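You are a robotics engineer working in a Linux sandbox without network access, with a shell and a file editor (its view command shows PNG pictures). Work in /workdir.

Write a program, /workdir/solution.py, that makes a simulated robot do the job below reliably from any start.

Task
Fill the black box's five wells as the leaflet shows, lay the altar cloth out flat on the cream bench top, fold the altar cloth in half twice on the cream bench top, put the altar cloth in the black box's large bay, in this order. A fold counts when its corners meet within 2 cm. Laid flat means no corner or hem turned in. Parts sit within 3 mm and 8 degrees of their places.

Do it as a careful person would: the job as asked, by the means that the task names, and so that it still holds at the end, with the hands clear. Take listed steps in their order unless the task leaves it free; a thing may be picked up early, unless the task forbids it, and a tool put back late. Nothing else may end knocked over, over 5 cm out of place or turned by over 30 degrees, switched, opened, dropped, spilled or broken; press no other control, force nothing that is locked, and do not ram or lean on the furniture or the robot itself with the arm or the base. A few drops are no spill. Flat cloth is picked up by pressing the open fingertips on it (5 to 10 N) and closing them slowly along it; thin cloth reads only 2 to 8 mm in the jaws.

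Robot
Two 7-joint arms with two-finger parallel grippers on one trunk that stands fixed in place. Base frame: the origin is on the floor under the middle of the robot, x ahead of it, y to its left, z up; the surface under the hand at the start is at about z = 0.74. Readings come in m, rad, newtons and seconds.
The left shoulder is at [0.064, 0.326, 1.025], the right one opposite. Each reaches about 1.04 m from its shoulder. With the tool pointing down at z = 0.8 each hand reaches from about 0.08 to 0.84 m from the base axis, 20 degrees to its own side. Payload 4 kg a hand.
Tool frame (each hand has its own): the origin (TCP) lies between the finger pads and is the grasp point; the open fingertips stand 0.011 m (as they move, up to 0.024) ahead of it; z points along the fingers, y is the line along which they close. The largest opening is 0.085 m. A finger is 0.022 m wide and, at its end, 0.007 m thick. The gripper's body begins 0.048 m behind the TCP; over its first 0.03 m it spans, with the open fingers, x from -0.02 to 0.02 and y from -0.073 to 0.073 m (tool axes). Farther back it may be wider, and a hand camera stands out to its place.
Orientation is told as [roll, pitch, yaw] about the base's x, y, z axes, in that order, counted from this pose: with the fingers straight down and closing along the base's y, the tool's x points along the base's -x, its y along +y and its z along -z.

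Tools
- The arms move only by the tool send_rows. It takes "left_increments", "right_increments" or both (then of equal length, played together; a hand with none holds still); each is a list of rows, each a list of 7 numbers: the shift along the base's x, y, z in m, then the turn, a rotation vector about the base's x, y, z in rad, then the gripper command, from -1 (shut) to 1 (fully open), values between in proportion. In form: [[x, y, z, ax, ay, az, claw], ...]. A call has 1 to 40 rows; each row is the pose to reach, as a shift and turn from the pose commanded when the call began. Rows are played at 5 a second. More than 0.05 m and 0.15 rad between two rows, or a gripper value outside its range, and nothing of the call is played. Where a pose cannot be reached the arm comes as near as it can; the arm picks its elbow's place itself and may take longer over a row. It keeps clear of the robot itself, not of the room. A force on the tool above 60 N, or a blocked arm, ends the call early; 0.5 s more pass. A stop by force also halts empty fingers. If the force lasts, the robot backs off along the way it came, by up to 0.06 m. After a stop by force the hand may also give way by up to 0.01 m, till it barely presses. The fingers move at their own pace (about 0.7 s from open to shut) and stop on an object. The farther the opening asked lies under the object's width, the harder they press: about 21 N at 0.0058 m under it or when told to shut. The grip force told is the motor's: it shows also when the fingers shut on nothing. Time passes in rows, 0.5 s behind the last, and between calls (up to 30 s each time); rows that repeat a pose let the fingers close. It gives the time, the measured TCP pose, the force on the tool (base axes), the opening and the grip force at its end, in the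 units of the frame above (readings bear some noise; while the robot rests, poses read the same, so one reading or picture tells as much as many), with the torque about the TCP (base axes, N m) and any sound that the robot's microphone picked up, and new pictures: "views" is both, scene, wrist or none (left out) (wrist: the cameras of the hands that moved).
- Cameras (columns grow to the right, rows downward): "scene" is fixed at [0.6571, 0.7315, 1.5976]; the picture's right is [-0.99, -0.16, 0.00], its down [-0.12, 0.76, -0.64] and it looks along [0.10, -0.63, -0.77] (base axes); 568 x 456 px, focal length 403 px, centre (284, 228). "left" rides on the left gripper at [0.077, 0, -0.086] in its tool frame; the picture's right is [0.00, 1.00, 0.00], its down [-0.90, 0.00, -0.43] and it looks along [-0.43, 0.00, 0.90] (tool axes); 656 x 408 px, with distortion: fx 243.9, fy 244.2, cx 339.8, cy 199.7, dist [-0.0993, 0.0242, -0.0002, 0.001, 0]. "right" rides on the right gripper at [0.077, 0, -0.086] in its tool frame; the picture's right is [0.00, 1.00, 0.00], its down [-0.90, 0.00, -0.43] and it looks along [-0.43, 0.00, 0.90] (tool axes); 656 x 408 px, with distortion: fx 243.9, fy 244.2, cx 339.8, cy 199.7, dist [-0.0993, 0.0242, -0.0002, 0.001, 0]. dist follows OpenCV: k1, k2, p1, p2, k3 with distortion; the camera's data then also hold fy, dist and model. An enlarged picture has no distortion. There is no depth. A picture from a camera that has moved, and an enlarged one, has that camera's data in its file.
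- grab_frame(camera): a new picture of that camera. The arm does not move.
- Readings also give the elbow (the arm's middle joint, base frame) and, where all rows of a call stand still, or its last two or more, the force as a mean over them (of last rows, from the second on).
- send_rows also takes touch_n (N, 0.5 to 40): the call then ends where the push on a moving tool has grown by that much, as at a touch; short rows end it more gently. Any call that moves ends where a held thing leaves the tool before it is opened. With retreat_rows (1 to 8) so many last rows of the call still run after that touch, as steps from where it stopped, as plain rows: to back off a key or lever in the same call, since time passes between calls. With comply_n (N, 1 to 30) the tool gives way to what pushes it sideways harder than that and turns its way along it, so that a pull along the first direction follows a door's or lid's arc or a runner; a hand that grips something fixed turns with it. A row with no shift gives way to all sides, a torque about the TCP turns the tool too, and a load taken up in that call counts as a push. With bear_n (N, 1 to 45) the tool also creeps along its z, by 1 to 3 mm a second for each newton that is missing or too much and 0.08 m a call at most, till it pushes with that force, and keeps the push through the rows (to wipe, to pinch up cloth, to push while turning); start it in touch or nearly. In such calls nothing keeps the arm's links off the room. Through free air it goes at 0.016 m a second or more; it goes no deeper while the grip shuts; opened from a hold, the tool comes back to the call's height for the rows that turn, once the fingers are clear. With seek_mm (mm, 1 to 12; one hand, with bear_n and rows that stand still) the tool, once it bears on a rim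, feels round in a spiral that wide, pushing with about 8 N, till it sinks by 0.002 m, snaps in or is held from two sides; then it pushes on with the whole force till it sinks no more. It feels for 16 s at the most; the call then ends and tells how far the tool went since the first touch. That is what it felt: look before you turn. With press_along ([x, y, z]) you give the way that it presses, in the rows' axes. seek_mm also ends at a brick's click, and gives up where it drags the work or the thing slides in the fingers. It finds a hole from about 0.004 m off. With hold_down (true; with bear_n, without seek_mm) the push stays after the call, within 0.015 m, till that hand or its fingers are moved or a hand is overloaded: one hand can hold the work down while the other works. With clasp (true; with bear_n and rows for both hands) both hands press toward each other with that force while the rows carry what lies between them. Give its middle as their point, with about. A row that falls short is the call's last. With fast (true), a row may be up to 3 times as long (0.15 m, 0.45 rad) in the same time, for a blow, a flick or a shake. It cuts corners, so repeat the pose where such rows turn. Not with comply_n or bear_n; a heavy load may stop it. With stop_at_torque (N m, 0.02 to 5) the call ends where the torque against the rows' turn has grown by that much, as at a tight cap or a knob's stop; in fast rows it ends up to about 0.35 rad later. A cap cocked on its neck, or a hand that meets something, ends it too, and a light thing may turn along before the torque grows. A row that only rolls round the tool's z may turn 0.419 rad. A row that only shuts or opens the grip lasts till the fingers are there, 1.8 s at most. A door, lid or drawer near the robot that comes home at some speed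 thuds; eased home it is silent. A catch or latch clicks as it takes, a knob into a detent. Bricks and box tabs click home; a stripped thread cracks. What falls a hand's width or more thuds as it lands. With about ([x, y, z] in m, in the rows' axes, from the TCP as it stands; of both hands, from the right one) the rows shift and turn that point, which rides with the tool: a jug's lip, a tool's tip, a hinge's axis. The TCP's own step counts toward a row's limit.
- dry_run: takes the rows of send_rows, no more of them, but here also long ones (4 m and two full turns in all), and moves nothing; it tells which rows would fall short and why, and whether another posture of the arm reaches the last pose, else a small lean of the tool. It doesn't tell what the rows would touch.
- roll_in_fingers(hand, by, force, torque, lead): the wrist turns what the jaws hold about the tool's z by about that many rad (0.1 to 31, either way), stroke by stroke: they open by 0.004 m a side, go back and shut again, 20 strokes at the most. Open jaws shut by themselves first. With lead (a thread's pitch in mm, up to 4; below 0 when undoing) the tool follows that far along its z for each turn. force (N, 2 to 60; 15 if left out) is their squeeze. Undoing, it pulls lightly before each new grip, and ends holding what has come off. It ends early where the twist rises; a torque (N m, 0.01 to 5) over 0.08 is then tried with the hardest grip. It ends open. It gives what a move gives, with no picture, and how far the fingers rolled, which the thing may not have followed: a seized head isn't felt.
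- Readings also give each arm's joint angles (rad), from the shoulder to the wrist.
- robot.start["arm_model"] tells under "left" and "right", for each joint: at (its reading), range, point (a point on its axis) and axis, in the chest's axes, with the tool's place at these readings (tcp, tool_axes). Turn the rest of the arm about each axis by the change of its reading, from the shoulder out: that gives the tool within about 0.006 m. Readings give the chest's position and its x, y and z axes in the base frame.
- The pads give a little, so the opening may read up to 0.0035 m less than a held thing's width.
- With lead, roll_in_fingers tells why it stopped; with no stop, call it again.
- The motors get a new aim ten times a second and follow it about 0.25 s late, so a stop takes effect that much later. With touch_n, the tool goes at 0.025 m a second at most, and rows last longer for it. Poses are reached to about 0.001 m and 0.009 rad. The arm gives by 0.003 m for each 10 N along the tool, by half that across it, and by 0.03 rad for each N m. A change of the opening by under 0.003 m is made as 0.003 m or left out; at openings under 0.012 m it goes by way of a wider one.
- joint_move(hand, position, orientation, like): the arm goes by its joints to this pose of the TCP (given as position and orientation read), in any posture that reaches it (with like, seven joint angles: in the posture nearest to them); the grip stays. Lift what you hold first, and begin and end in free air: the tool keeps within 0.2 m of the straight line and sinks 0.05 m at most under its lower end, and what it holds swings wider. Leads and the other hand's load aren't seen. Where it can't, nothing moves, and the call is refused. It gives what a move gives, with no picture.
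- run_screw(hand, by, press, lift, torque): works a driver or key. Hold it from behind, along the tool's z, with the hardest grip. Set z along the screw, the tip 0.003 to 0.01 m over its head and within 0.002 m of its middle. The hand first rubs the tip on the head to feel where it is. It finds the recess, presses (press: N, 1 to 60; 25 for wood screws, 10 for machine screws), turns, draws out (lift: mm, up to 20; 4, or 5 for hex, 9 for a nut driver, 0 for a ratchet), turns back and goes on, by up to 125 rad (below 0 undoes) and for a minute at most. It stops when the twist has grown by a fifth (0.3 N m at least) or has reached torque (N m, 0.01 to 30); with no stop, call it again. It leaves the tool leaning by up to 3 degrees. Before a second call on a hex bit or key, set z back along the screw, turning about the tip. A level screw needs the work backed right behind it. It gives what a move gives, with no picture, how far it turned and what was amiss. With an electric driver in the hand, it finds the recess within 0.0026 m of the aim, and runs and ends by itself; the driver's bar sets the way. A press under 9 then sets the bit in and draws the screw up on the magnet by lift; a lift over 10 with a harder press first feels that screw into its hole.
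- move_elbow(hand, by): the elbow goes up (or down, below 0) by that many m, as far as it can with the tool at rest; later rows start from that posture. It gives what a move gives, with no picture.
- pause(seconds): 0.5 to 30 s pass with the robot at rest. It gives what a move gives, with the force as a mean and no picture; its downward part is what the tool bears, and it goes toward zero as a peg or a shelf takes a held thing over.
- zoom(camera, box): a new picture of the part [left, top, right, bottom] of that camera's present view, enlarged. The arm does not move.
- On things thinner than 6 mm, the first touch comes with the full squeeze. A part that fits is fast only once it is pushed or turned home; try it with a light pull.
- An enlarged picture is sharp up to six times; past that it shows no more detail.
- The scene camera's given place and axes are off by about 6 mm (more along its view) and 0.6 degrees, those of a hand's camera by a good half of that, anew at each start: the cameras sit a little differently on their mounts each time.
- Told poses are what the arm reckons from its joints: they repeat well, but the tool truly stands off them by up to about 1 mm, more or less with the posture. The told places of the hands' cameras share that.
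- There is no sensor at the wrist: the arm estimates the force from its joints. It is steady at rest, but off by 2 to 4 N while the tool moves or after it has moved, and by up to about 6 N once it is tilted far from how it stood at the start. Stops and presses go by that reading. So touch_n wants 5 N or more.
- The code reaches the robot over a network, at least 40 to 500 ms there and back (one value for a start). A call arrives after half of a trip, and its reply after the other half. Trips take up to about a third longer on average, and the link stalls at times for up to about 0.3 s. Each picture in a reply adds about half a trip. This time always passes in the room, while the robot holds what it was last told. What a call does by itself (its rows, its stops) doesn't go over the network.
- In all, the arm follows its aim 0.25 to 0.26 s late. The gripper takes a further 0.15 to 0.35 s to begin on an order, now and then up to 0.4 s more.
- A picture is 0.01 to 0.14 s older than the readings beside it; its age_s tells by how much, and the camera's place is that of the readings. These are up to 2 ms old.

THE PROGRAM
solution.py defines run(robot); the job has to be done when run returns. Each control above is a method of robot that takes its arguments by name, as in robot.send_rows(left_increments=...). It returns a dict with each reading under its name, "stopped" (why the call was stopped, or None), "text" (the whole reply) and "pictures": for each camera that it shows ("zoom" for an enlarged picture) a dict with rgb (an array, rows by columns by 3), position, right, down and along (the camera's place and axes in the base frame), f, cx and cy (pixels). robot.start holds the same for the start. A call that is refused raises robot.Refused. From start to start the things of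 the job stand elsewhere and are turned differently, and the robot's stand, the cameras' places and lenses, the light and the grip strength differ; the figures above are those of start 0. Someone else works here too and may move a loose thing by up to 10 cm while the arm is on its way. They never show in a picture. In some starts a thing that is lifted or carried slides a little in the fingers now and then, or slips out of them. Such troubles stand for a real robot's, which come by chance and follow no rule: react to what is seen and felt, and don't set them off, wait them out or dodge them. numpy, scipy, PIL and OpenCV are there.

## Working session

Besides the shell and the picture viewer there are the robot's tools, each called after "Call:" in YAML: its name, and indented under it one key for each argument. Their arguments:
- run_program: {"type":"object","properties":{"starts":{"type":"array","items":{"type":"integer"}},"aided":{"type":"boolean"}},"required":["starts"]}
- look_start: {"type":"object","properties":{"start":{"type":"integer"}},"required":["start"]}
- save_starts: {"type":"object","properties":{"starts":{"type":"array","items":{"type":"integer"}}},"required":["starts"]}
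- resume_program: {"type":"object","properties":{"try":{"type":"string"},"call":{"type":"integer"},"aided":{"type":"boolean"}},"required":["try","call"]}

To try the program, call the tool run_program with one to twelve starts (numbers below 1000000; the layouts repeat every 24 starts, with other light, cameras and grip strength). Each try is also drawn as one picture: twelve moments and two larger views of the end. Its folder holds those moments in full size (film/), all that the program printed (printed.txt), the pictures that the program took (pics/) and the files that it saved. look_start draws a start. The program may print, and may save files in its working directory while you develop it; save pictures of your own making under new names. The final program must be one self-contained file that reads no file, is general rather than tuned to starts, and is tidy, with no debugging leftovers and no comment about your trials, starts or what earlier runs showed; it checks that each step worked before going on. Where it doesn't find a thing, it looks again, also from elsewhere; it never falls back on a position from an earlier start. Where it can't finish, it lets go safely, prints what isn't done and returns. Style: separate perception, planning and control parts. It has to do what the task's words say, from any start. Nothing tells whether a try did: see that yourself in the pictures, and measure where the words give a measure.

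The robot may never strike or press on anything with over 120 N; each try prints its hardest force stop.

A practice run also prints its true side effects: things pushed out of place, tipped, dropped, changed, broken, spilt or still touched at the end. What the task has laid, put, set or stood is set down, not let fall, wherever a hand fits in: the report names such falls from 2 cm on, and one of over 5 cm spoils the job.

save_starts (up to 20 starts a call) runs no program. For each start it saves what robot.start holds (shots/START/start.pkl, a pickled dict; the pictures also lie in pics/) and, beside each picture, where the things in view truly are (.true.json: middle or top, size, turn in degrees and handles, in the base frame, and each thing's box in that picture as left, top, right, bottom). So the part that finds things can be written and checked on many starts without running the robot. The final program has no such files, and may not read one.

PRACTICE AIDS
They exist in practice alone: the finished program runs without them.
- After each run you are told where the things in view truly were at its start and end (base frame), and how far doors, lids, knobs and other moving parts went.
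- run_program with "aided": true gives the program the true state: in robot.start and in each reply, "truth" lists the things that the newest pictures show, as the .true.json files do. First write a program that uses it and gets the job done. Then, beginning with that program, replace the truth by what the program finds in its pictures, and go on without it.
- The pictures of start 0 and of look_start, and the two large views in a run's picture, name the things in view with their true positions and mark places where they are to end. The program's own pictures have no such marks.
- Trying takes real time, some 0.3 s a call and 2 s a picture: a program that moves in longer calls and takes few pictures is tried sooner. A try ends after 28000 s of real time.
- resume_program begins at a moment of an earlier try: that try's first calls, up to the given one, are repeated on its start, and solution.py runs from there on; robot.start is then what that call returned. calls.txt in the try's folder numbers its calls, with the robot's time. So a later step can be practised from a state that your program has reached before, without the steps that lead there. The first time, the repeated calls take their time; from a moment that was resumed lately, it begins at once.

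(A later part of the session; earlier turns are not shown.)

Call:
run_program:
  starts: [3,6,7,8,10]
  aided: true

```text
start 3: the program ran to its end; ended at 132 s after 79 calls; force stops 0; side effects: none; picture: runs/040_start3/film.png
truly, at the start (base frame, m): altar kit box middle [0.769, -0.378, 0.757], turned -93.0 degrees; votive candle middle [0.592, -0.322, 0.769], turned -90.0 degrees; moon oil bottle middle [0.654, -0.118, 0.779], turned -130.0 degrees; rose salt jar middle [0.582, -0.438, 0.771], turned -107.0 degrees; jade point middle [0.616, -0.261, 0.776], turned -88.0 degrees; incense tube middle [0.617, -0.381, 0.772], turned -115.0 degrees; altar cloth middle [0.727, 0.349, 0.761], its own corners [[0.628, 0.423, 0.742], [0.646, 0.276, 0.741], [0.698, 0.228, 0.741], [0.849, 0.38, 0.741]], 33% lying open; cream bench top top [0.9, 0.05, 0.74], turned -180.0 degrees; black box's large bay top [0.77, -0.352, 0.744], turned 177.0 degrees
truly, at the end (base frame, m): altar kit box middle [0.769, -0.377, 0.757], turned -93.0 degrees; votive candle middle [0.844, -0.486, 0.781], turned -90.0 degrees; moon oil bottle middle [0.802, -0.483, 0.791], turned -128.0 degrees; rose salt jar middle [0.761, -0.481, 0.783], turned -107.0 degrees; jade point middle [0.721, -0.479, 0.788], turned -63.0 degrees; incense tube middle [0.681, -0.477, 0.784], turned -115.0 degrees; altar cloth middle [0.727, 0.349, 0.761], its own corners [[0.628, 0.423, 0.742], [0.646, 0.276, 0.741], [0.698, 0.228, 0.741], [0.849, 0.38, 0.741]], 33% lying open; cream bench top top [0.9, 0.05, 0.74], turned -180.0 degrees; black box's large bay top [0.771, -0.351, 0.744], turned 177.0 degrees
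e [0.6526, -0.119, 0.74] True -> ([0.6536, -0.1172, 0.74], [0.0, 0.0, 1.0], 0.00023) TRUE [0.654, -0.118, 0.779] tilt 0 yaw -130.0 z [0.74, 0.818]
[ 58.1] take [-0.0006, 0.0005, -0.0006] room 0.0688
[ 59.5] grip 0.0257
[ 62.2] in hand 0.824 [-0.0033, 0.0] -0.0052 [0.1117, -0.0114, 0.9937] 0.0023 TRUE d [-0.0008, -0.0013] dz 0.0000 tilt 0
[ 68.5] insert 0 [-0.0001, 0.0, 0.0029] [1.1, -0.2, 0.8] TRUE [0.802, -0.483, 0.791] tilt 0 yaw -128.0 z [0.752, 0.83]
[ 70.9] SEATED moon oil bottle [0.8026, -0.4832, 0.752] TRUE [0.802, -0.483, 0.791] tilt 0 yaw -128.0 z [0.752, 0.83]
[ 73.3] inspect rose salt jar [0.5834, -0.438, 0.74] True -> ([0.5824, -0.4373, 0.74], [0.0, 0.0, 1.0], 4e-05) TRUE [0.582, -0.438, 0.771] tilt 0 yaw -107.0 z [0.74, 0.802]
[ 77.5] take [-0.0005, 0.0003, -0.0002] room 0.0208
[ 79.5] grip 0.0296
[ 81.3] in hand 0.817 [0.0017, -0.0] 0.0059 [0.001, -0.0001, 1.0] 0.0006 TRUE d [-0.0002, -0.0005] dz 0.0003 tilt 0
[ 87.8] insert 0 [0.0, -0.0005, 0.0003] [-0.6, -0.7, 5.9] TRUE [0.761, -0.482, 0.783] tilt 0 yaw -107.0 z [0.752, 0.814]
[ 91.2] SEATED rose salt jar [0.7615, -0.4809, 0.752] TRUE [0.761, -0.481, 0.783] tilt 0 yaw -107.0 z [0.752, 0.814]
[ 94.2] inspect jade point [0.6151, -0.2591, 0.74] True -> ([0.6164, -0.2599, 0.74], [0.0, 0.0, 1.0], 0.00015) TRUE [0.616, -0.261, 0.776] tilt 0 yaw -88.0 z [0.74, 0.812]
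[ 98.4] take [0.0003, 0.0004, 0.0004] room 0.0364
[100.4] grip 0.0242
[102.7] in hand 0.817 [-0.0002, 0.0] -0.0041 [0.0487, 0.0107, 0.9988] 0.0007 TRUE d [-0.0002, -0.0009] dz -0.0000 tilt 1
[108.6] insert 0 [-0.0004, 0.0003, 0.0002] [0.2, 0.5, 2.9] TRUE [0.721, -0.479, 0.788] tilt 0 yaw -63.0 z [0.752, 0.824]
[110.9] SEATED jade point [0.7209, -0.4788, 0.752] TRUE [0.721, -0.479, 0.788] tilt 0 yaw -63.0 z [0.752, 0.824]
[113.2] inspect incense tube [0.6169, -0.3814, 0.74] True -> ([0.6168, -0.3801, 0.74], [0.0, 0.0, 1.0], 0.0001) TRUE [0.617, -0.381, 0.772] tilt 0 yaw -115.0 z [0.74, 0.805]
[117.4] take [0.0005, -0.0006, 0.0] room 0.0326
[118.9] grip 0.0254
[121.6] in hand 0.836 [0.0038, -0.0] 0.0122 [0.0043, 0.0043, 1.0] 0.0014 TRUE d [0.0003, -0.0002] dz -0.0006 tilt 0
[127.4] insert 0 [-0.0004, 0.0002, 0.0002] [2.4, 0.8, 2.2] TRUE [0.681, -0.477, 0.785] tilt 0 yaw -115.0 z [0.752, 0.817]
[129.7] SEATED incense tube [0.6819, -0.4768, 0.752] TRUE [0.681, -0.477, 0.784] tilt 0 yaw -115.0 z [0.752, 0.817]
[131.8] check ['jade point', 'rose salt jar', 'votive candle', 'incense tube', 'moon oil bottle']
[131.8] cpu 4.9314 real 250.6853

start 6: the program crashed; ended at 287 s after 162 calls; force stops 0; side effects: none; picture: runs/040_start6/film.png
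truly, at the start (base frame, m): altar kit box middle [0.712, -0.288, 0.757], turned -88.0 degrees; votive candle middle [0.562, -0.375, 0.769], turned -106.0 degrees; moon oil bottle middle [0.551, -0.239, 0.779], turned -92.0 degrees; rose salt jar middle [0.648, -0.486, 0.771], turned -102.0 degrees; jade point middle [0.563, -0.318, 0.776], turned -70.0 degrees; incense tube middle [0.564, -0.457, 0.772], turned -86.0 degrees; altar cloth middle [0.677, 0.299, 0.761], its own corners [[0.578, 0.373, 0.742], [0.596, 0.226, 0.741], [0.648, 0.178, 0.741], [0.799, 0.33, 0.741]], 33% lying open; cream bench top top [0.85, 0.0, 0.74], turned -180.0 degrees; black box's large bay top [0.711, -0.262, 0.744], turned -178.0 degrees
truly, at the end (base frame, m): altar kit box middle [0.758, -0.274, 0.757], turned -84.0 degrees; votive candle middle [0.85, -0.371, 0.781], turned -121.0 degrees; moon oil bottle middle [0.807, -0.375, 0.791], turned -95.0 degrees; rose salt jar middle [0.73, -0.489, 0.755], turned -124.0 degrees; jade point middle [0.563, -0.318, 0.776], turned -70.0 degrees; incense tube middle [0.564, -0.457, 0.772], turned -86.0 degrees; altar cloth middle [0.677, 0.299, 0.761], its own corners [[0.578, 0.373, 0.742], [0.596, 0.226, 0.741], [0.648, 0.178, 0.741], [0.799, 0.33, 0.741]], 33% lying open; cream bench top top [0.85, 0.0, 0.74], turned -180.0 degrees; black box's large bay top [0.756, -0.248, 0.744], turned -174.0 degrees
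se [0.7285, -0.4879, 0.7648] [-0.0008, -0.0031, -1.0]
[196.4] touch [0.0005, -0.0004, 0.001] [-0.37, 1.239, -0.483, 0.703, 0.476, 1.274, -0.534]
[206.8] inspect rose salt jar [0.7036, -0.4715, 0.7562] False -> ([0.7035, -0.4715, 0.7562], [0.83, -0.55, -0.01], 0.00041) TRUE [0.731, -0.489, 0.755] tilt 90 yaw -123.0 z [0.737, 0.772]
[212.3] take [0.0, 0.0002, 0.0003] room 0.0298
[214.3] grip 0.0292
[214.3] put on bench False [0.7289, -0.4882, 0.7655] [-0.0017, 0.0011, -1.0]
[218.4] touch [0.001, -0.0005, 0.0011] [-0.363, 1.239, -0.463, 0.693, 0.454, 1.278, -0.527]
[228.4] inspect rose salt jar [0.7041, -0.4717, 0.7564] False -> ([0.7036, -0.4708, 0.7564], [0.83, -0.56, -0.02], 0.00046) TRUE [0.731, -0.488, 0.755] tilt 90 yaw -124.0 z [0.737, 0.772]
[233.1] take [-0.0003, 0.0001, -0.0008] room 0.0294
[234.8] grip 0.0292
[234.8] put on bench False [0.729, -0.4883, 0.7648] [0.0067, -0.0008, -1.0]
[238.7] touch [0.0005, 0.0001, 0.0012] [-0.375, 1.239, -0.494, 0.709, 0.487, 1.269, -0.539]
[249.4] inspect rose salt jar [0.7036, -0.471, 0.7568] False -> ([0.7035, -0.4712, 0.7562], [0.83, -0.55, -0.01], 0.00045) TRUE [0.731, -0.488, 0.755] tilt 90 yaw -123.0 z [0.737, 0.772]
[254.8] take [0.0, 0.001, 0.0004] room 0.0296
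[256.6] grip 0.0292
[256.6] put on bench False [0.7285, -0.488, 0.7657] [0.0011, 0.0017, -1.0]
[260.6] touch [-0.0, 0.0008, 0.001] [-0.374, 1.237, -0.49, 0.709, 0.483, 1.272, -0.538]
[271.2] inspect rose salt jar [0.7031, -0.4703, 0.7562] False -> ([0.7031, -0.4706, 0.7566], [0.83, -0.55, -0.01], 0.00045) TRUE [0.73, -0.488, 0.755] tilt 90 yaw -123.0 z [0.737, 0.772]
[276.6] take [-0.0004, 0.0004, 0.0004] room 0.0293
[277.9] grip 0.0292
[277.9] put on bench False [0.7285, -0.4879, 0.7653] [-0.0042, 0.0028, -1.0]
[281.8] touch [-0.0003, -0.0003, 0.0015] [-0.368, 1.236, -0.473, 0.705, 0.464, 1.274, -0.532]
Traceback (most recent call last):
  File "solution.py", line 1205, in run
    Wells(A,E,bench).fill(); log('cpu',_time.process_time(),'real',_time.time()-_T0)
    ~~~~~~~~~~~~~~~~~~~~~^^
  File "solution.py", line 1177, in fill
    self.place(part)
    ~~~~~~~~~~^^^^^^
  File "solution.py", line 1170, in place
    raise Failed(f"the {part.name} would not go into its well")
<run_path>.Failed: the rose salt jar would not go into its well

start 7: the program ran to its end; ended at 163 s after 85 calls; force stops 0; side effects: none; picture: runs/040_start7/film.png
truly, at the start (base frame, m): altar kit box middle [0.761, -0.365, 0.757], turned -92.0 degrees; votive candle middle [0.606, -0.236, 0.769], turned -114.0 degrees; moon oil bottle middle [0.603, -0.174, 0.779], turned -65.0 degrees; rose salt jar middle [0.603, -0.451, 0.771], turned -118.0 degrees; jade point middle [0.657, -0.18, 0.776], turned -36.0 degrees; incense tube middle [0.592, -0.319, 0.772], turned -56.0 degrees; altar cloth middle [0.727, 0.349, 0.761], its own corners [[0.628, 0.423, 0.742], [0.646, 0.275, 0.741], [0.698, 0.228, 0.741], [0.849, 0.38, 0.741]], 33% lying open; cream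 bench top top [0.9, 0.05, 0.74], turned 180.0 degrees; black box's large bay top [0.762, -0.339, 0.744], turned 178.0 degrees
truly, at the end (base frame, m): altar kit box middle [0.762, -0.367, 0.757], turned -91.0 degrees; votive candle middle [0.842, -0.474, 0.781], turned -154.0 degrees; moon oil bottle middle [0.799, -0.473, 0.791], turned -64.0 degrees; rose salt jar middle [0.758, -0.472, 0.783], turned -117.0 degrees; jade point middle [0.717, -0.472, 0.788], turned -61.0 degrees; incense tube middle [0.678, -0.472, 0.784], turned -56.0 degrees; altar cloth middle [0.727, 0.349, 0.761], its own corners [[0.628, 0.423, 0.742], [0.646, 0.275, 0.741], [0.698, 0.228, 0.741], [0.849, 0.38, 0.741]], 33% lying open; cream bench top top [0.9, 0.05, 0.74], turned 180.0 degrees; black box's large bay top [0.762, -0.341, 0.744], turned 179.0 degrees
d 0.824 [-0.0122, -0.0] -0.0053 [0.3022, -0.0032, 0.9532] 0.0023 TRUE d [0.0008, 0.0005] dz 0.0001 tilt 0
[ 77.7] insert 0 [-0.0001, -0.0003, 0.0001] [-0.5, 0.1, 6.2] TRUE [0.799, -0.472, 0.791] tilt 0 yaw -64.0 z [0.752, 0.83]
[ 81.1] SEATED moon oil bottle [0.798, -0.4733, 0.752] TRUE [0.799, -0.473, 0.791] tilt 0 yaw -64.0 z [0.752, 0.83]
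[ 83.8] inspect rose salt jar [0.6041, -0.4525, 0.74] True -> ([0.6031, -0.4519, 0.74], [0.0, 0.0, 1.0], 5e-05) TRUE [0.603, -0.451, 0.771] tilt 0 yaw -118.0 z [0.74, 0.802]
[ 88.9] take [-0.0003, -0.0001, 0.0002] room 0.0372
[ 91.0] grip 0.03
[ 92.7] in hand 0.786 [-0.0003, 0.0] 0.0018 [0.0183, 0.0013, 0.9998] 0.0006 TRUE d [-0.0003, -0.0001] dz -0.0005 tilt 0
[100.8] insert 0 [0.0011, 0.0003, -0.0002] [-1.8, -0.1, 5.2] TRUE [0.758, -0.471, 0.783] tilt 0 yaw -118.0 z [0.752, 0.814]
[104.5] SEATED rose salt jar [0.7572, -0.4724, 0.752] TRUE [0.758, -0.471, 0.783] tilt 0 yaw -118.0 z [0.752, 0.814]
[108.5] inspect jade point [0.6561, -0.1804, 0.74] True -> ([0.6565, -0.1816, 0.74], [0.0, 0.0, 1.0], 0.00016) TRUE [0.657, -0.18, 0.776] tilt 0 yaw -36.0 z [0.74, 0.812]
[114.0] take [-0.0001, 0.0008, -0.0003] room 0.0202
[115.7] grip 0.0239
[118.9] in hand 0.817 [0.0015, -0.0] -0.0025 [0.0292, 0.0272, 0.9992] 0.0009 TRUE d [0.0011, 0.0003] dz 0.0001 tilt 1
[126.2] insert 0 [0.0001, 0.0004, 0.0184] [-0.3, 1.9, -1.1] TRUE [0.718, -0.47, 0.806] tilt 1 yaw -61.0 z [0.77, 0.842]
[128.5] in hand 0.826 [-0.0028, 0.0] -0.0217 [0.0252, 0.0138, 0.9996] 0.0018 TRUE d [0.0009, -0.0] dz 0.0005 tilt 0
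[135.5] insert 1 [-0.0005, -0.0, 0.0] [-0.3, -2.4, 0.4] TRUE [0.718, -0.47, 0.788] tilt 0 yaw -62.0 z [0.752, 0.824]
[138.3] SEATED jade point [0.7172, -0.4715, 0.752] TRUE [0.718, -0.47, 0.788] tilt 0 yaw -62.0 z [0.752, 0.824]
[141.2] inspect incense tube [0.5918, -0.32, 0.74] True -> ([0.5916, -0.3191, 0.74], [0.0, 0.0, 1.0], 5e-05) TRUE [0.592, -0.319, 0.772] tilt 0 yaw -56.0 z [0.74, 0.805]
[145.8] take [-0.0012, 0.0005, -0.0007] room 0.0523
[147.3] grip 0.0252
[149.6] in hand 0.836 [-0.0008, 0.0] -0.002 [-0.0038, -0.0107, 0.9999] 0.0005 TRUE d [0.0004, -0.0004] dz 0.0000 tilt 1
[157.0] insert 0 [0.0, -0.0007, -0.0] [-0.3, 2.7, 0.3] TRUE [0.678, -0.472, 0.785] tilt 0 yaw -56.0 z [0.752, 0.817]
[159.6] SEATED incense tube [0.6779, -0.4726, 0.752] TRUE [0.678, -0.472, 0.784] tilt 0 yaw -56.0 z [0.752, 0.817]
[162.5] check ['moon oil bottle', 'jade point', 'votive candle', 'rose salt jar', 'incense tube']
[162.5] cpu 5.2838 real 303.5974

start 8: the program ran to its end; ended at 139 s after 80 calls; force stops 0; side effects: none; picture: runs/040_start8/film.png
truly, at the start (base frame, m): altar kit box middle [0.735, -0.328, 0.757], turned -110.0 degrees; votive candle middle [0.531, -0.289, 0.769], turned -89.0 degrees; moon oil bottle middle [0.663, -0.066, 0.779], turned -89.0 degrees; rose salt jar middle [0.534, -0.389, 0.771], turned -90.0 degrees; jade point middle [0.549, -0.215, 0.776], turned -67.0 degrees; incense tube middle [0.543, -0.345, 0.772], turned -92.0 degrees; altar cloth middle [0.677, 0.399, 0.761], its own corners [[0.578, 0.473, 0.742], [0.596, 0.325, 0.741], [0.648, 0.278, 0.741], [0.799, 0.43, 0.741]], 33% lying open; cream bench top top [0.85, 0.1, 0.74], turned 180.0 degrees; black box's large bay top [0.743, -0.303, 0.744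], turned 160.0 degrees
truly, at the end (base frame, m): altar kit box middle [0.735, -0.328, 0.757], turned -109.0 degrees; votive candle middle [0.776, -0.454, 0.781], turned -90.0 degrees; moon oil bottle middle [0.737, -0.44, 0.791], turned -89.0 degrees; rose salt jar middle [0.698, -0.427, 0.783], turned -164.0 degrees; jade point middle [0.659, -0.413, 0.788], turned -79.0 degrees; incense tube middle [0.622, -0.4, 0.784], turned -93.0 degrees; altar cloth middle [0.677, 0.399, 0.761], its own corners [[0.578, 0.473, 0.742], [0.596, 0.325, 0.741], [0.648, 0.278, 0.741], [0.799, 0.43, 0.741]], 33% lying open; cream bench top top [0.85, 0.1, 0.74], turned 180.0 degrees; black box's large bay top [0.743, -0.304, 0.744], turned 161.0 degrees
n oil bottle [0.6619, -0.0679, 0.74] True -> ([0.6617, -0.0666, 0.74], [0.0, 0.0, 1.0], 0.00017) TRUE [0.663, -0.066, 0.779] tilt 0 yaw -89.0 z [0.74, 0.818]
[ 57.7] take [0.0001, -0.0003, -0.0003] room 0.0714
[ 59.2] grip 0.026
[ 61.7] in hand 0.786 [-0.0024, -0.0] -0.0047 [0.103, -0.0426, 0.9938] 0.0021 TRUE d [0.0015, -0.0005] dz -0.0003 tilt 1
[ 68.7] insert 0 [0.0001, 0.0003, -0.0005] [0.3, 2.0, 7.7] TRUE [0.737, -0.44, 0.791] tilt 1 yaw -89.0 z [0.752, 0.83]
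[ 71.7] SEATED moon oil bottle [0.7354, -0.4398, 0.752] TRUE [0.737, -0.44, 0.791] tilt 0 yaw -89.0 z [0.752, 0.83]
[ 75.7] inspect rose salt jar [0.5332, -0.3895, 0.74] True -> ([0.5327, -0.3899, 0.74], [0.0, 0.0, 1.0], 6e-05) TRUE [0.534, -0.389, 0.771] tilt 0 yaw -90.0 z [0.74, 0.802]
[ 79.8] take [-0.0007, 0.0002, 0.0003] room 0.0143
[ 82.0] grip 0.0296
[ 85.8] in hand 0.817 [-0.0034, 0.0] -0.0156 [-0.0081, -0.0009, 1.0] 0.0012 TRUE d [0.0008, -0.0006] dz -0.0011 tilt 0
[ 92.7] insert 0 [0.0003, -0.0003, 0.0012] [-1.8, 2.4, 2.6] TRUE [0.698, -0.427, 0.783] tilt 0 yaw -164.0 z [0.752, 0.814]
[ 95.1] SEATED rose salt jar [0.6968, -0.4261, 0.752] TRUE [0.698, -0.427, 0.783] tilt 0 yaw -164.0 z [0.752, 0.814]
[ 97.9] inspect jade point [0.5457, -0.2114, 0.74] True -> ([0.5473, -0.215, 0.74], [0.0, 0.0, 1.0], 8e-05) TRUE [0.549, -0.215, 0.776] tilt 0 yaw -67.0 z [0.74, 0.812]
[103.4] take [0.0003, 0.0002, 0.0006] room 0.0442
[104.8] grip 0.024
[107.0] in hand 0.817 [-0.0018, -0.0] -0.0043 [0.0248, 0.0, 0.9997] 0.001 TRUE d [0.0015, -0.0004] dz -0.0002 tilt 0
[113.7] insert 0 [-0.0001, 0.0, 0.0001] [-0.9, 2.5, 0.5] TRUE [0.659, -0.413, 0.788] tilt 0 yaw -79.0 z [0.752, 0.824]
[116.3] SEATED jade point [0.6584, -0.4129, 0.752] TRUE [0.659, -0.413, 0.788] tilt 0 yaw -79.0 z [0.752, 0.824]
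[118.9] inspect incense tube [0.5416, -0.3458, 0.74] True -> ([0.5417, -0.3451, 0.74], [0.0, 0.0, 1.0], 6e-05) TRUE [0.543, -0.345, 0.772] tilt 0 yaw -92.0 z [0.74, 0.805]
[123.7] take [0.0002, -0.0006, 0.0001] room 0.0564
[125.3] grip 0.0252
[127.0] in hand 0.836 [-0.0043, -0.0] -0.0129 [-0.0048, -0.0002, 1.0] 0.0011 TRUE d [0.0005, 0.0003] dz 0.0005 tilt 0
[133.9] insert 0 [-0.0002, -0.0, 0.0001] [-0.4, 1.6, 3.1] TRUE [0.622, -0.401, 0.784] tilt 0 yaw -93.0 z [0.752, 0.817]
[136.3] SEATED incense tube [0.6212, -0.4003, 0.752] TRUE [0.622, -0.4, 0.784] tilt 0 yaw -93.0 z [0.752, 0.817]
[138.5] check ['rose salt jar', 'incense tube', 'jade point', 'moon oil bottle', 'votive candle']
[138.5] cpu 5.2462 real 262.9261

start 10: the program ran to its end; ended at 137 s after 86 calls; force stops 0; side effects: none; picture: runs/040_start10/film.png
truly, at the start (base frame, m): altar kit box middle [0.746, -0.335, 0.757], turned -88.0 degrees; votive candle middle [0.596, -0.269, 0.769], turned -90.0 degrees; moon oil bottle middle [0.611, -0.131, 0.779], turned -124.0 degrees; rose salt jar middle [0.709, -0.552, 0.771], turned -118.0 degrees; jade point middle [0.716, -0.137, 0.776], turned -77.0 degrees; incense tube middle [0.576, -0.345, 0.772], turned -81.0 degrees; altar cloth middle [0.727, 0.349, 0.761], its own corners [[0.628, 0.423, 0.742], [0.646, 0.276, 0.741], [0.698, 0.228, 0.741], [0.849, 0.38, 0.741]], 33% lying open; cream bench top top [0.9, 0.05, 0.74], turned -180.0 degrees; black box's large bay top [0.744, -0.309, 0.744], turned -178.0 degrees
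truly, at the end (base frame, m): altar kit box middle [0.747, -0.335, 0.757], turned -87.0 degrees; votive candle middle [0.833, -0.437, 0.781], turned -80.0 degrees; moon oil bottle middle [0.791, -0.438, 0.791], turned -122.0 degrees; rose salt jar middle [0.75, -0.44, 0.783], turned -118.0 degrees; jade point middle [0.709, -0.443, 0.788], turned -57.0 degrees; incense tube middle [0.669, -0.444, 0.784], turned -76.0 degrees; altar cloth middle [0.727, 0.349, 0.761], its own corners [[0.628, 0.423, 0.742], [0.646, 0.276, 0.741], [0.698, 0.228, 0.741], [0.849, 0.38, 0.741]], 33% lying open; cream bench top top [0.9, 0.05, 0.74], turned -180.0 degrees; black box's large bay top [0.746, -0.309, 0.744], turned -177.0 degrees
0.552, 0.771] tilt 0 yaw -118.0 z [0.74, 0.802]
[ 76.3] take [0.0003, -0.0004, -0.0003] room 0.0427
[ 77.5] grip 0.0297
[ 79.8] in hand 0.786 [0.0006, -0.0] 0.0053 [0.0194, 0.008, 0.9998] 0.0008 TRUE d [0.0006, -0.0002] dz 0.0003 tilt 0
[ 85.1] insert 0 [-0.0006, -0.0005, -0.0001] [0.3, 0.9, 0.7] TRUE [0.75, -0.44, 0.783] tilt 0 yaw -118.0 z [0.752, 0.814]
[ 87.7] SEATED rose salt jar [0.749, -0.4404, 0.752] TRUE [0.75, -0.44, 0.783] tilt 0 yaw -118.0 z [0.752, 0.814]
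[ 90.5] inspect jade point [0.7164, -0.1362, 0.74] True -> ([0.7158, -0.137, 0.74], [0.0, 0.0, 1.0], 6e-05) TRUE [0.716, -0.137, 0.776] tilt 0 yaw -77.0 z [0.74, 0.812]
[ 95.4] take [0.0007, 0.0011, 0.0008] room 0.0397
[ 96.6] grip 0.0239
[ 98.9] in hand 0.786 [-0.0003, -0.0] -0.005 [0.025, -0.0107, 0.9996] 0.0008 TRUE d [0.0003, 0.0001] dz -0.0012 tilt 0
[104.6] insert 0 [0.0003, -0.0, 0.0013] [0.3, 0.8, 1.0] TRUE [0.708, -0.443, 0.788] tilt 0 yaw -57.0 z [0.752, 0.824]
[106.8] SEATED jade point [0.7082, -0.4423, 0.752] TRUE [0.708, -0.443, 0.788] tilt 0 yaw -57.0 z [0.752, 0.824]
[109.1] inspect incense tube [0.5754, -0.3448, 0.74] True -> ([0.5756, -0.3452, 0.74], [0.0, 0.0, 1.0], 5e-05) TRUE [0.576, -0.345, 0.772] tilt 0 yaw -81.0 z [0.74, 0.805]
[113.2] take [-0.0002, -0.0005, 0.0002] room 0.0514
[114.5] grip 0.0253
[116.5] in hand 0.836 [0.0002, 0.0] 0.0019 [0.0022, 0.0019, 1.0] 0.0004 TRUE d [0.0012, -0.0002] dz -0.0005 tilt 0
[120.8] insert 0 [-0.0001, 0.0003, 0.017] [-1.3, 0.5, -0.1] TRUE [0.67, -0.444, 0.801] tilt 0 yaw -80.0 z [0.769, 0.834]
[122.9] in hand 0.836 [0.0007, -0.0] -0.0013 [0.0043, 0.0038, 1.0] 0.0004 TRUE d [0.0012, 0.0] dz -0.0027 tilt 0
[128.3] insert 1 [0.0005, 0.0, 0.0207] [-1.6, 0.8, 0.4] TRUE [0.671, -0.444, 0.802] tilt 0 yaw -76.0 z [0.769, 0.835]
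[131.6] stop stopped in row 2 (right hand): it sank and bears again, or is held from two sides; the commanded pose is now the measured one []
[131.6] seek [-0.001, 0.0002, 0.0031] time_s: 131.6
left_position: [0.4603, 0.3704, 1.025]
left_orientation: [0.005, 0.201, 3.141]
left_contact_force: [-1.0, -0.1, -1.4]
left_mean force: [-0.68, 0.12, -1.25]
left_moment: [0.04, -0.29, 0.06]
left_opening: 0.0851
left_finger_force: 0.1
left_joint angles: [-0.302, 0.122, -0.195, 1.824, -0.
[134.0] SEATED incense tube [0.6692, -0.4448, 0.752] TRUE [0.669, -0.444, 0.784] tilt 0 yaw -76.0 z [0.752, 0.817]
[136.2] check ['rose salt jar', 'jade point', 'moon oil bottle', 'votive candle', 'incense tube']
[136.2] cpu 5.5302 real 271.6949
```

```bash
cd /workdir; head -48 runs/040_start6/printed.txt | cut -c1-260; echo; head -24 runs/040_start7/printed.txt | cut -c1-260; echo; grep -h "in hand" runs/040_start*/printed.txt | cut -c1-200; grep "MOVED\|calib\|LOST" runs/040_start*/printed.txt | cut -c1-250
```

```text
[  0.0] bench Frame(origin=array([ 0.49321228, -0.00519785,  0.        ]), yaw=np.float64(-0.010538385890928797))
[ 26.3] calib 3 [0.0014, -0.001, 0.0044, -0.001, 0.0024, 0.0002] 0.0002
[ 26.3] noted {'jade': ([0.562, -0.318], np.True_, 0.0003), 'voti': ([0.56, -0.376], np.True_, 0.0007), 'ince': ([0.562, -0.458], np.True_, 0.0004), 'rose': ([0.646, -0.485], np.True_, 0.0003), 'moon': ([0.55, -0.238], np.True_, 0.0005)}
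[ 31.4] inspect votive candle [0.5601, -0.3757, 0.74] True -> ([0.5606, -0.3746, 0.74], [0.0, 0.0, 1.0], 7e-05) TRUE [0.562, -0.375, 0.769] tilt 0 yaw -106.0 z [0.74, 0.798]
[ 35.5] take [-0.0003, 0.0005, -0.0004] room 0.0107
[ 37.5] grip 0.0316
[ 39.4] in hand 0.824 [-0.0009, 0.0] 0.0007 [0.0213, 0.0014, 0.9998] 0.0003 TRUE d [0.0007, 0.0] dz -0.0005 tilt 0
[ 47.1] insert 0 [-0.0001, -0.0001, 0.0] [0.0, 2.9, -0.7] TRUE [0.796, -0.391, 0.781] tilt 0 yaw -126.0 z [0.752, 0.81]
[ 49.4] SEATED votive candle [0.7946, -0.391, 0.752] TRUE [0.796, -0.391, 0.781] tilt 0 yaw -126.0 z [0.752, 0.81]
[ 52.6] inspect moon oil bottle [0.55, -0.2384, 0.74] True -> ([0.5492, -0.239, 0.74], [0.0, 0.0, 1.0], 0.00018) TRUE [0.551, -0.239, 0.779] tilt 0 yaw -92.0 z [0.74, 0.818]
[ 56.9] take [0.0002, 0.0002, 0.0] room 0.0209
[ 58.2] grip 0.0259
[ 60.3] in hand 0.824 [-0.0015, -0.0] -0.0032 [0.0917, 0.0044, 0.9958] 0.0025 TRUE d [0.0012, 0.0001] dz -0.0003 tilt 0
[ 66.3] insert 0 [0.0006, -0.0001, -0.0002] [-1.3, -0.2, 3.8] TRUE [0.755, -0.391, 0.791] tilt 0 yaw -92.0 z [0.752, 0.83]
[ 69.0] SEATED moon oil bottle [0.7524, -0.3908, 0.752] TRUE [0.755, -0.391, 0.791] tilt 0 yaw -92.0 z [0.752, 0.83]
[ 71.2] inspect rose salt jar [0.6458, -0.4852, 0.74] True -> ([0.6462, -0.4857, 0.74], [0.0, 0.0, 1.0], 4e-05) TRUE [0.648, -0.486, 0.771] tilt 0 yaw -102.0 z [0.74, 0.802]
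[ 75.0] take [-0.0004, 0.0002, -0.0003] room 0.0241
[ 76.8] grip 0.0297
[ 78.8] in hand 0.786 [0.0014, 0.0] -0.0131 [-0.0378, -0.0038, 0.9993] 0.0007 TRUE d [0.0005, 0.0006] dz -0.0135 tilt 1
[ 83.7] insert 0 [0.0028, -0.0004, 0.0291] [-0.1, 0.9, -0.4] TRUE [0.71, -0.393, 0.8] tilt 26 yaw -98.0 z [0.765, 0.835]
[ 85.2] BOX MOVED Frame(origin=array([ 0.71070516, -0.26145948,  0.745     ]), yaw=np.float64(-1.5419439842674556)) Frame(origin=array([ 0.76523365, -0.25263072,  0.745     ]), yaw=np.float64(-1.4481841746882922))
[ 85.2] in hand 0.842 [0.0016, -0.0] -0.0085 [0.0076, -0.0043, 1.0] 0.0007 TRUE d [-0.0049, 0.0004] dz -0.0162 tilt 26
[ 90.8] insert 1 [0.0035, 0.0004, 0.0295] [-0.2, 1.6, -1.7] TRUE [0.776, -0.383, 0.802] tilt 34 yaw -92.0 z [0.767, 0.837]
[108.2] seek [0.0051, 0.0057, 0.0242] time_s: 108.2
left_position: [0.4597, 0.3701, 1.0253]
left_orientation: [0.0, 0.199, 3.139]
left_contact_force: [0.3, 1.1, 0.4]
left_mean force: [0.46, 1.33, 0.32]
left_moment: [-0.23, 0.16, -0.16]
left_opening: 0.0853
left_finger_force: 0.0
left_joint angles: [-0.258, 0.12, -0.154, 1.824, -0.003, 1
[110.4] BOX MOVED Frame(origin=array([ 0.76523365, -0.25263072,  0.745     ]), yaw=np.float64(-1.4481841746882922)) Frame(origin=array([ 0.75686936, -0.24802634,  0.745     ]), yaw=np.float64(-1.4692661137456664))
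[110.4] in hand 0.842 [0.0022, -0.0] -0.0017 [-0.0717, -0.0161, 0.9973] 0.0022 TRUE d [-0.0072, 0.0007] dz -0.0139 tilt 39
[115.7] insert 2 [0.0046, -0.0, 0.0268] [0.0, -0.1, -2.3] TRUE [0.764, -0.379, 0.803] tilt 54 yaw -91.0 z [0.77, 0.835]
[122.0] stop stopped in row 2 (right hand): it sank and bears again, or is held from two sides; the commanded pose is now the measured one []
[122.0] seek [0.0063, 0.0034, 0.0202] time_s: 122.0
left_position: [0.46, 0.3699, 1.0252]
left_orientation: [0.0, 0.199, 3.139]
left_contact_force: [0.6, 0.8, 1.2]
left_mean force: [0.57, 0.66, 1.1]
left_moment: [-0.3, 0.16, -0.02]
left_opening: 0.0853
left_finger_force: 0.0
left_joint angles: [-0.258, 0.12, -0.154, 1.824, -0.003, 1.002
[122.0] put on bench True [0.7221, -0.4836, 0.7909] [0.3556, -0.2393, -0.9035]
[126.9] touch [0.0033, -0.0021, -0.0081] [-0.033, 0.922, 0.206, 1.429, 0.08, 0.396, -0.524]
[135.1] inspect rose salt jar [0.7318, -0.4898, 0.7319] True -> None TRUE [0.72, -0.481, 0.755] tilt 90 yaw -123.0 z [0.737, 0.773]

[  0.0] bench Frame(origin=array([0.53857803, 0.00216999, 0.        ]), yaw=np.float64(0.0040290861282003725))
[ 29.9] calib 3 [-0.0001, -0.0035, -0.0022, -0.0052, 0.0018, 0.0039] 0.0002
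[ 29.9] noted {'voti': ([0.606, -0.237], np.True_, 0.0006), 'jade': ([0.656, -0.18], np.True_, 0.0007), 'moon': ([0.603, -0.177], np.True_, 0.0004), 'rose': ([0.604, -0.452], np.True_, 0.0003), 'ince': ([0.592, -0.32], np.True_, 0.0003)}
[ 36.3] inspect votive candle [0.6058, -0.2372, 0.74] True -> ([0.6061, -0.2373, 0.74], [0.0, 0.0, 1.0], 8e-05) TRUE [0.606, -0.236, 0.769] tilt 0 yaw -114.0 z [0.74, 0.798]
[ 41.8] take [0.0009, 0.0002, 0.0007] room 0.0129
[ 43.3] grip 0.0319
[ 46.1] in hand 0.83 [-0.0005, -0.0] -0.0012 [0.017, -0.0039, 0.9998] 0.0005 TRUE d [0.001, -0.0005] dz 0.0003 tilt 0
[ 53.1] insert 0 [0.0004, -0.0001, -0.0002] [-3.5, -0.8, 5.2] TRUE [0.841, -0.473, 0.781] tilt 0 yaw -154.0 z [0.752, 0.81]
[ 56.1] SEATED votive candle [0.8393, -0.4729, 0.752] TRUE [0.841, -0.473, 0.781] tilt 0 yaw -154.0 z [0.752, 0.81]
[ 59.7] inspect moon oil bottle [0.6031, -0.1767, 0.74] True -> ([0.6025, -0.1746, 0.74], [0.0, 0.0, 1.0], 0.00026) TRUE [0.603, -0.174, 0.779] tilt 0 yaw -65.0 z [0.74, 0.818]
[ 65.2] take [0.0003, 0.0003, -0.0005] room 0.0323
[ 66.7] grip 0.026
[ 70.2] in hand 0.824 [-0.0122, -0.0] -0.0053 [0.3022, -0.0032, 0.9532] 0.0023 TRUE d [0.0008, 0.0005] dz 0.0001 tilt 0
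[ 77.7] insert 0 [-0.0001, -0.0003, 0.0001] [-0.5, 0.1, 6.2] TRUE [0.799, -0.472, 0.791] tilt 0 yaw -64.0 z [0.752, 0.83]
[ 81.1] SEATED moon oil bottle [0.798, -0.4733, 0.752] TRUE [0.799, -0.473, 0.791] tilt 0 yaw -64.0 z [0.752, 0.83]
[ 83.8] inspect rose salt jar [0.6041, -0.4525, 0.74] True -> ([0.6031, -0.4519, 0.74], [0.0, 0.0, 1.0], 5e-05) TRUE [0.603, -0.451, 0.771] tilt 0 yaw -118.0 z [0.74, 0.802]
[ 88.9] take [-0.0003, -0.0001, 0.0002] room 0.0372
[ 91.0] grip 0.03
[ 92.7] in hand 0.786 [-0.0003, 0.0] 0.0018 [0.0183, 0.0013, 0.9998] 0.0006 TRUE d [-0.0003, -0.0001] dz -0.0005 tilt 0
[100.8] insert 0 [0.0011, 0.0003, -0.0002] [-1.8, -0.1, 5.2] TRUE [0.758, -0.471, 0.783] tilt 0 yaw -118.0 z [0.752, 0.814]
[104.5] SEATED rose salt jar [0.7572, -0.4724, 0.752] TRUE [0.758, -0.471, 0.783] tilt 0 yaw -118.0 z [0.752, 0.814]
[108.5] inspect jade point [0.6561, -0.1804, 0.74] True -> ([0.6565, -0.1816, 0.74], [0.0, 0.0, 1.0], 0.00016) TRUE [0.657, -0.18, 0.776] tilt 0 yaw -36.0 z [0.74, 0.812]
[114.0] take [-0.0001, 0.0008, -0.0003] room 0.0202
[115.7] grip 0.0239

[ 40.6] in hand 0.817 [-0.0001, 0.0] 0.0001 [0.0145, -0.0048, 0.9999] 0.0002 TRUE d [0.0006, 0.0001] dz -0.0002 tilt 0
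[ 61.6] in hand 0.817 [0.0014, 0.0] -0.0039 [0.0582, -0.0018, 0.9983] 0.0032 TRUE d [0.0014, 0.0] dz -0.0034 tilt 0
[ 79.8] in hand 0.786 [0.0006, -0.0] 0.0053 [0.0194, 0.008, 0.9998] 0.0008 TRUE d [0.0006, -0.0002] dz 0.0003 tilt 0
[ 98.9] in hand 0.786 [-0.0003, -0.0] -0.005 [0.025, -0.0107, 0.9996] 0.0008 TRUE d [0.0003, 0.0001] dz -0.0012 tilt 0
[116.5] in hand 0.836 [0.0002, 0.0] 0.0019 [0.0022, 0.0019, 1.0] 0.0004 TRUE d [0.0012, -0.0002] dz -0.0005 tilt 0
[122.9] in hand 0.836 [0.0007, -0.0] -0.0013 [0.0043, 0.0038, 1.0] 0.0004 TRUE d [0.0012, 0.0] dz -0.0027 tilt 0
[ 41.0] in hand 0.824 [0.0009, 0.0] 0.0033 [0.0172, -0.0054, 0.9998] 0.0005 TRUE d [-0.0007, -0.0004] dz -0.0005 tilt 0
[ 62.2] in hand 0.824 [-0.0033, 0.0] -0.0052 [0.1117, -0.0114, 0.9937] 0.0023 TRUE d [-0.0008, -0.0013] dz 0.0000 tilt 0
[ 81.3] in hand 0.817 [0.0017, -0.0] 0.0059 [0.001, -0.0001, 1.0] 0.0006 TRUE d [-0.0002, -0.0005] dz 0.0003 tilt 0
[102.7] in hand 0.817 [-0.0002, 0.0] -0.0041 [0.0487, 0.0107, 0.9988] 0.0007 TRUE d [-0.0002, -0.0009] dz -0.0000 tilt 1
[121.6] in hand 0.836 [0.0038, -0.0] 0.0122 [0.0043, 0.0043, 1.0] 0.0014 TRUE d [0.0003, -0.0002] dz -0.0006 tilt 0
[ 39.4] in hand 0.824 [-0.0009, 0.0] 0.0007 [0.0213, 0.0014, 0.9998] 0.0003 TRUE d [0.0007, 0.0] dz -0.0005 tilt 0
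[ 60.3] in hand 0.824 [-0.0015, -0.0] -0.0032 [0.0917, 0.0044, 0.9958] 0.0025 TRUE d [0.0012, 0.0001] dz -0.0003 tilt 0
[ 78.8] in hand 0.786 [0.0014, 0.0] -0.0131 [-0.0378, -0.0038, 0.9993] 0.0007 TRUE d [0.0005, 0.0006] dz -0.0135 tilt 1
[ 85.2] in hand 0.842 [0.0016, -0.0] -0.0085 [0.0076, -0.0043, 1.0] 0.0007 TRUE d [-0.0049, 0.0004] dz -0.0162 tilt 26
[110.4] in hand 0.842 [0.0022, -0.0] -0.0017 [-0.0717, -0.0161, 0.9973] 0.0022 TRUE d [-0.0072, 0.0007] dz -0.0139 tilt 39
[ 46.1] in hand 0.83 [-0.0005, -0.0] -0.0012 [0.017, -0.0039, 0.9998] 0.0005 TRUE d [0.001, -0.0005] dz 0.0003 tilt 0
[ 70.2] in hand 0.824 [-0.0122, -0.0] -0.0053 [0.3022, -0.0032, 0.9532] 0.0023 TRUE d [0.0008, 0.0005] dz 0.0001 tilt 0
[ 92.7] in hand 0.786 [-0.0003, 0.0] 0.0018 [0.0183, 0.0013, 0.9998] 0.0006 TRUE d [-0.0003, -0.0001] dz -0.0005 tilt 0
[118.9] in hand 0.817 [0.0015, -0.0] -0.0025 [0.0292, 0.0272, 0.9992] 0.0009 TRUE d [0.0011, 0.0003] dz 0.0001 tilt 1
[128.5] in hand 0.826 [-0.0028, 0.0] -0.0217 [0.0252, 0.0138, 0.9996] 0.0018 TRUE d [0.0009, -0.0] dz 0.0005 tilt 0
[149.6] in hand 0.836 [-0.0008, 0.0] -0.002 [-0.0038, -0.0107, 0.9999] 0.0005 TRUE d [0.0004, -0.0004] dz 0.0000 tilt 1
[ 39.3] in hand 0.817 [-0.0014, 0.0] -0.0021 [0.0103, -0.0037, 0.9999] 0.0004 TRUE d [0.0005, 0.0003] dz -0.0000 tilt 0
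[ 61.7] in hand 0.786 [-0.0024, -0.0] -0.0047 [0.103, -0.0426, 0.9938] 0.0021 TRUE d [0.0015, -0.0005] dz -0.0003 tilt 1
[ 85.8] in hand 0.817 [-0.0034, 0.0] -0.0156 [-0.0081, -0.0009, 1.0] 0.0012 TRUE d [0.0008, -0.0006] dz -0.0011 tilt 0
[107.0] in hand 0.817 [-0.0018, -0.0] -0.0043 [0.0248, 0.0, 0.9997] 0.001 TRUE d [0.0015, -0.0004] dz -0.0002 tilt 0
[127.0] in hand 0.836 [-0.0043, -0.0] -0.0129 [-0.0048, -0.0002, 1.0] 0.0011 TRUE d [0.0005, 0.0003] dz 0.0005 tilt 0
runs/040_start10/printed.txt:[ 28.8] calib 3 [-0.001, 0.0022, 0.001, 0.0015, 0.0031, 0.002] 0.0002
runs/040_start3/printed.txt:[ 28.2] calib 3 [0.0026, -0.0034, -0.0005, 0.003, -0.0027, -0.0026] 0.0002
runs/040_start6/printed.txt:[ 26.3] calib 3 [0.0014, -0.001, 0.0044, -0.001, 0.0024, 0.0002] 0.0002
runs/040_start6/printed.txt:[ 85.2] BOX MOVED Frame(origin=array([ 0.71070516, -0.26145948,  0.745     ]), yaw=np.float64(-1.5419439842674556)) Frame(origin=array([ 0.76523365, -0.25263072,  0.745     ]), yaw=np.float64(-1.4481841746882922))
runs/040_start6/printed.txt:[110.4] BOX MOVED Frame(origin=array([ 0.76523365, -0.25263072,  0.745     ]), yaw=np.float64(-1.4481841746882922)) Frame(origin=array([ 0.75686936, -0.24802634,  0.745     ]), yaw=np.float64(-1.4692661137456664))
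runs/040_start6/printed.txt:[135.1] BOX MOVED Frame(origin=array([ 0.75686936, -0.24802634,  0.745     ]), yaw=np.float64(-1.4692661137456664)) Frame(origin=array([ 0.7547992 , -0.24762186,  0.745     ]), yaw=np.float64(-1.470030403314175))
runs/040_start7/printed.txt:[ 29.9] calib 3 [-0.0001, -0.0035, -0.0022, -0.0052, 0.0018, 0.0039] 0.0002
runs/040_start8/printed.txt:[ 27.0] calib 3 [0.0016, -0.0017, 0.0021, 0.0001, 0.0004, -0.0011] 0.0002
```

```bash
cd /workdir; python3 - <<'EOF'
import glob,json,os,cv2,numpy as np
ims=[]
for s in (3,6,7,8,10):
    fs=sorted(glob.glob(f'runs/040_start{s}/pics/*.png'))
    for a,b in zip(fs,fs[1:]):
        if a.endswith('right.png') and b.endswith('zoom.png') and int(os.path.basename(b)[:3])==int(os.path.basename(a)[:3])+1 and int(os.path.basename(a)[:3])>3:
            im=cv2.resize(cv2.imread(b),(328,204),interpolation=cv2.INTER_AREA); cv2.putText(im,f'{s} '+os.path.basename(b)[:3],(3,14),0,0.5,(0,0,255),1); ims.append(im)
while len(ims)%6: ims.append(ims[0]*0)
cv2.imwrite('tmp/a.png',np.vstack([np.hstack(ims[i:i+6]) for i in range(0,len(ims),6)]))
EOF
```

```text
(no output)
```

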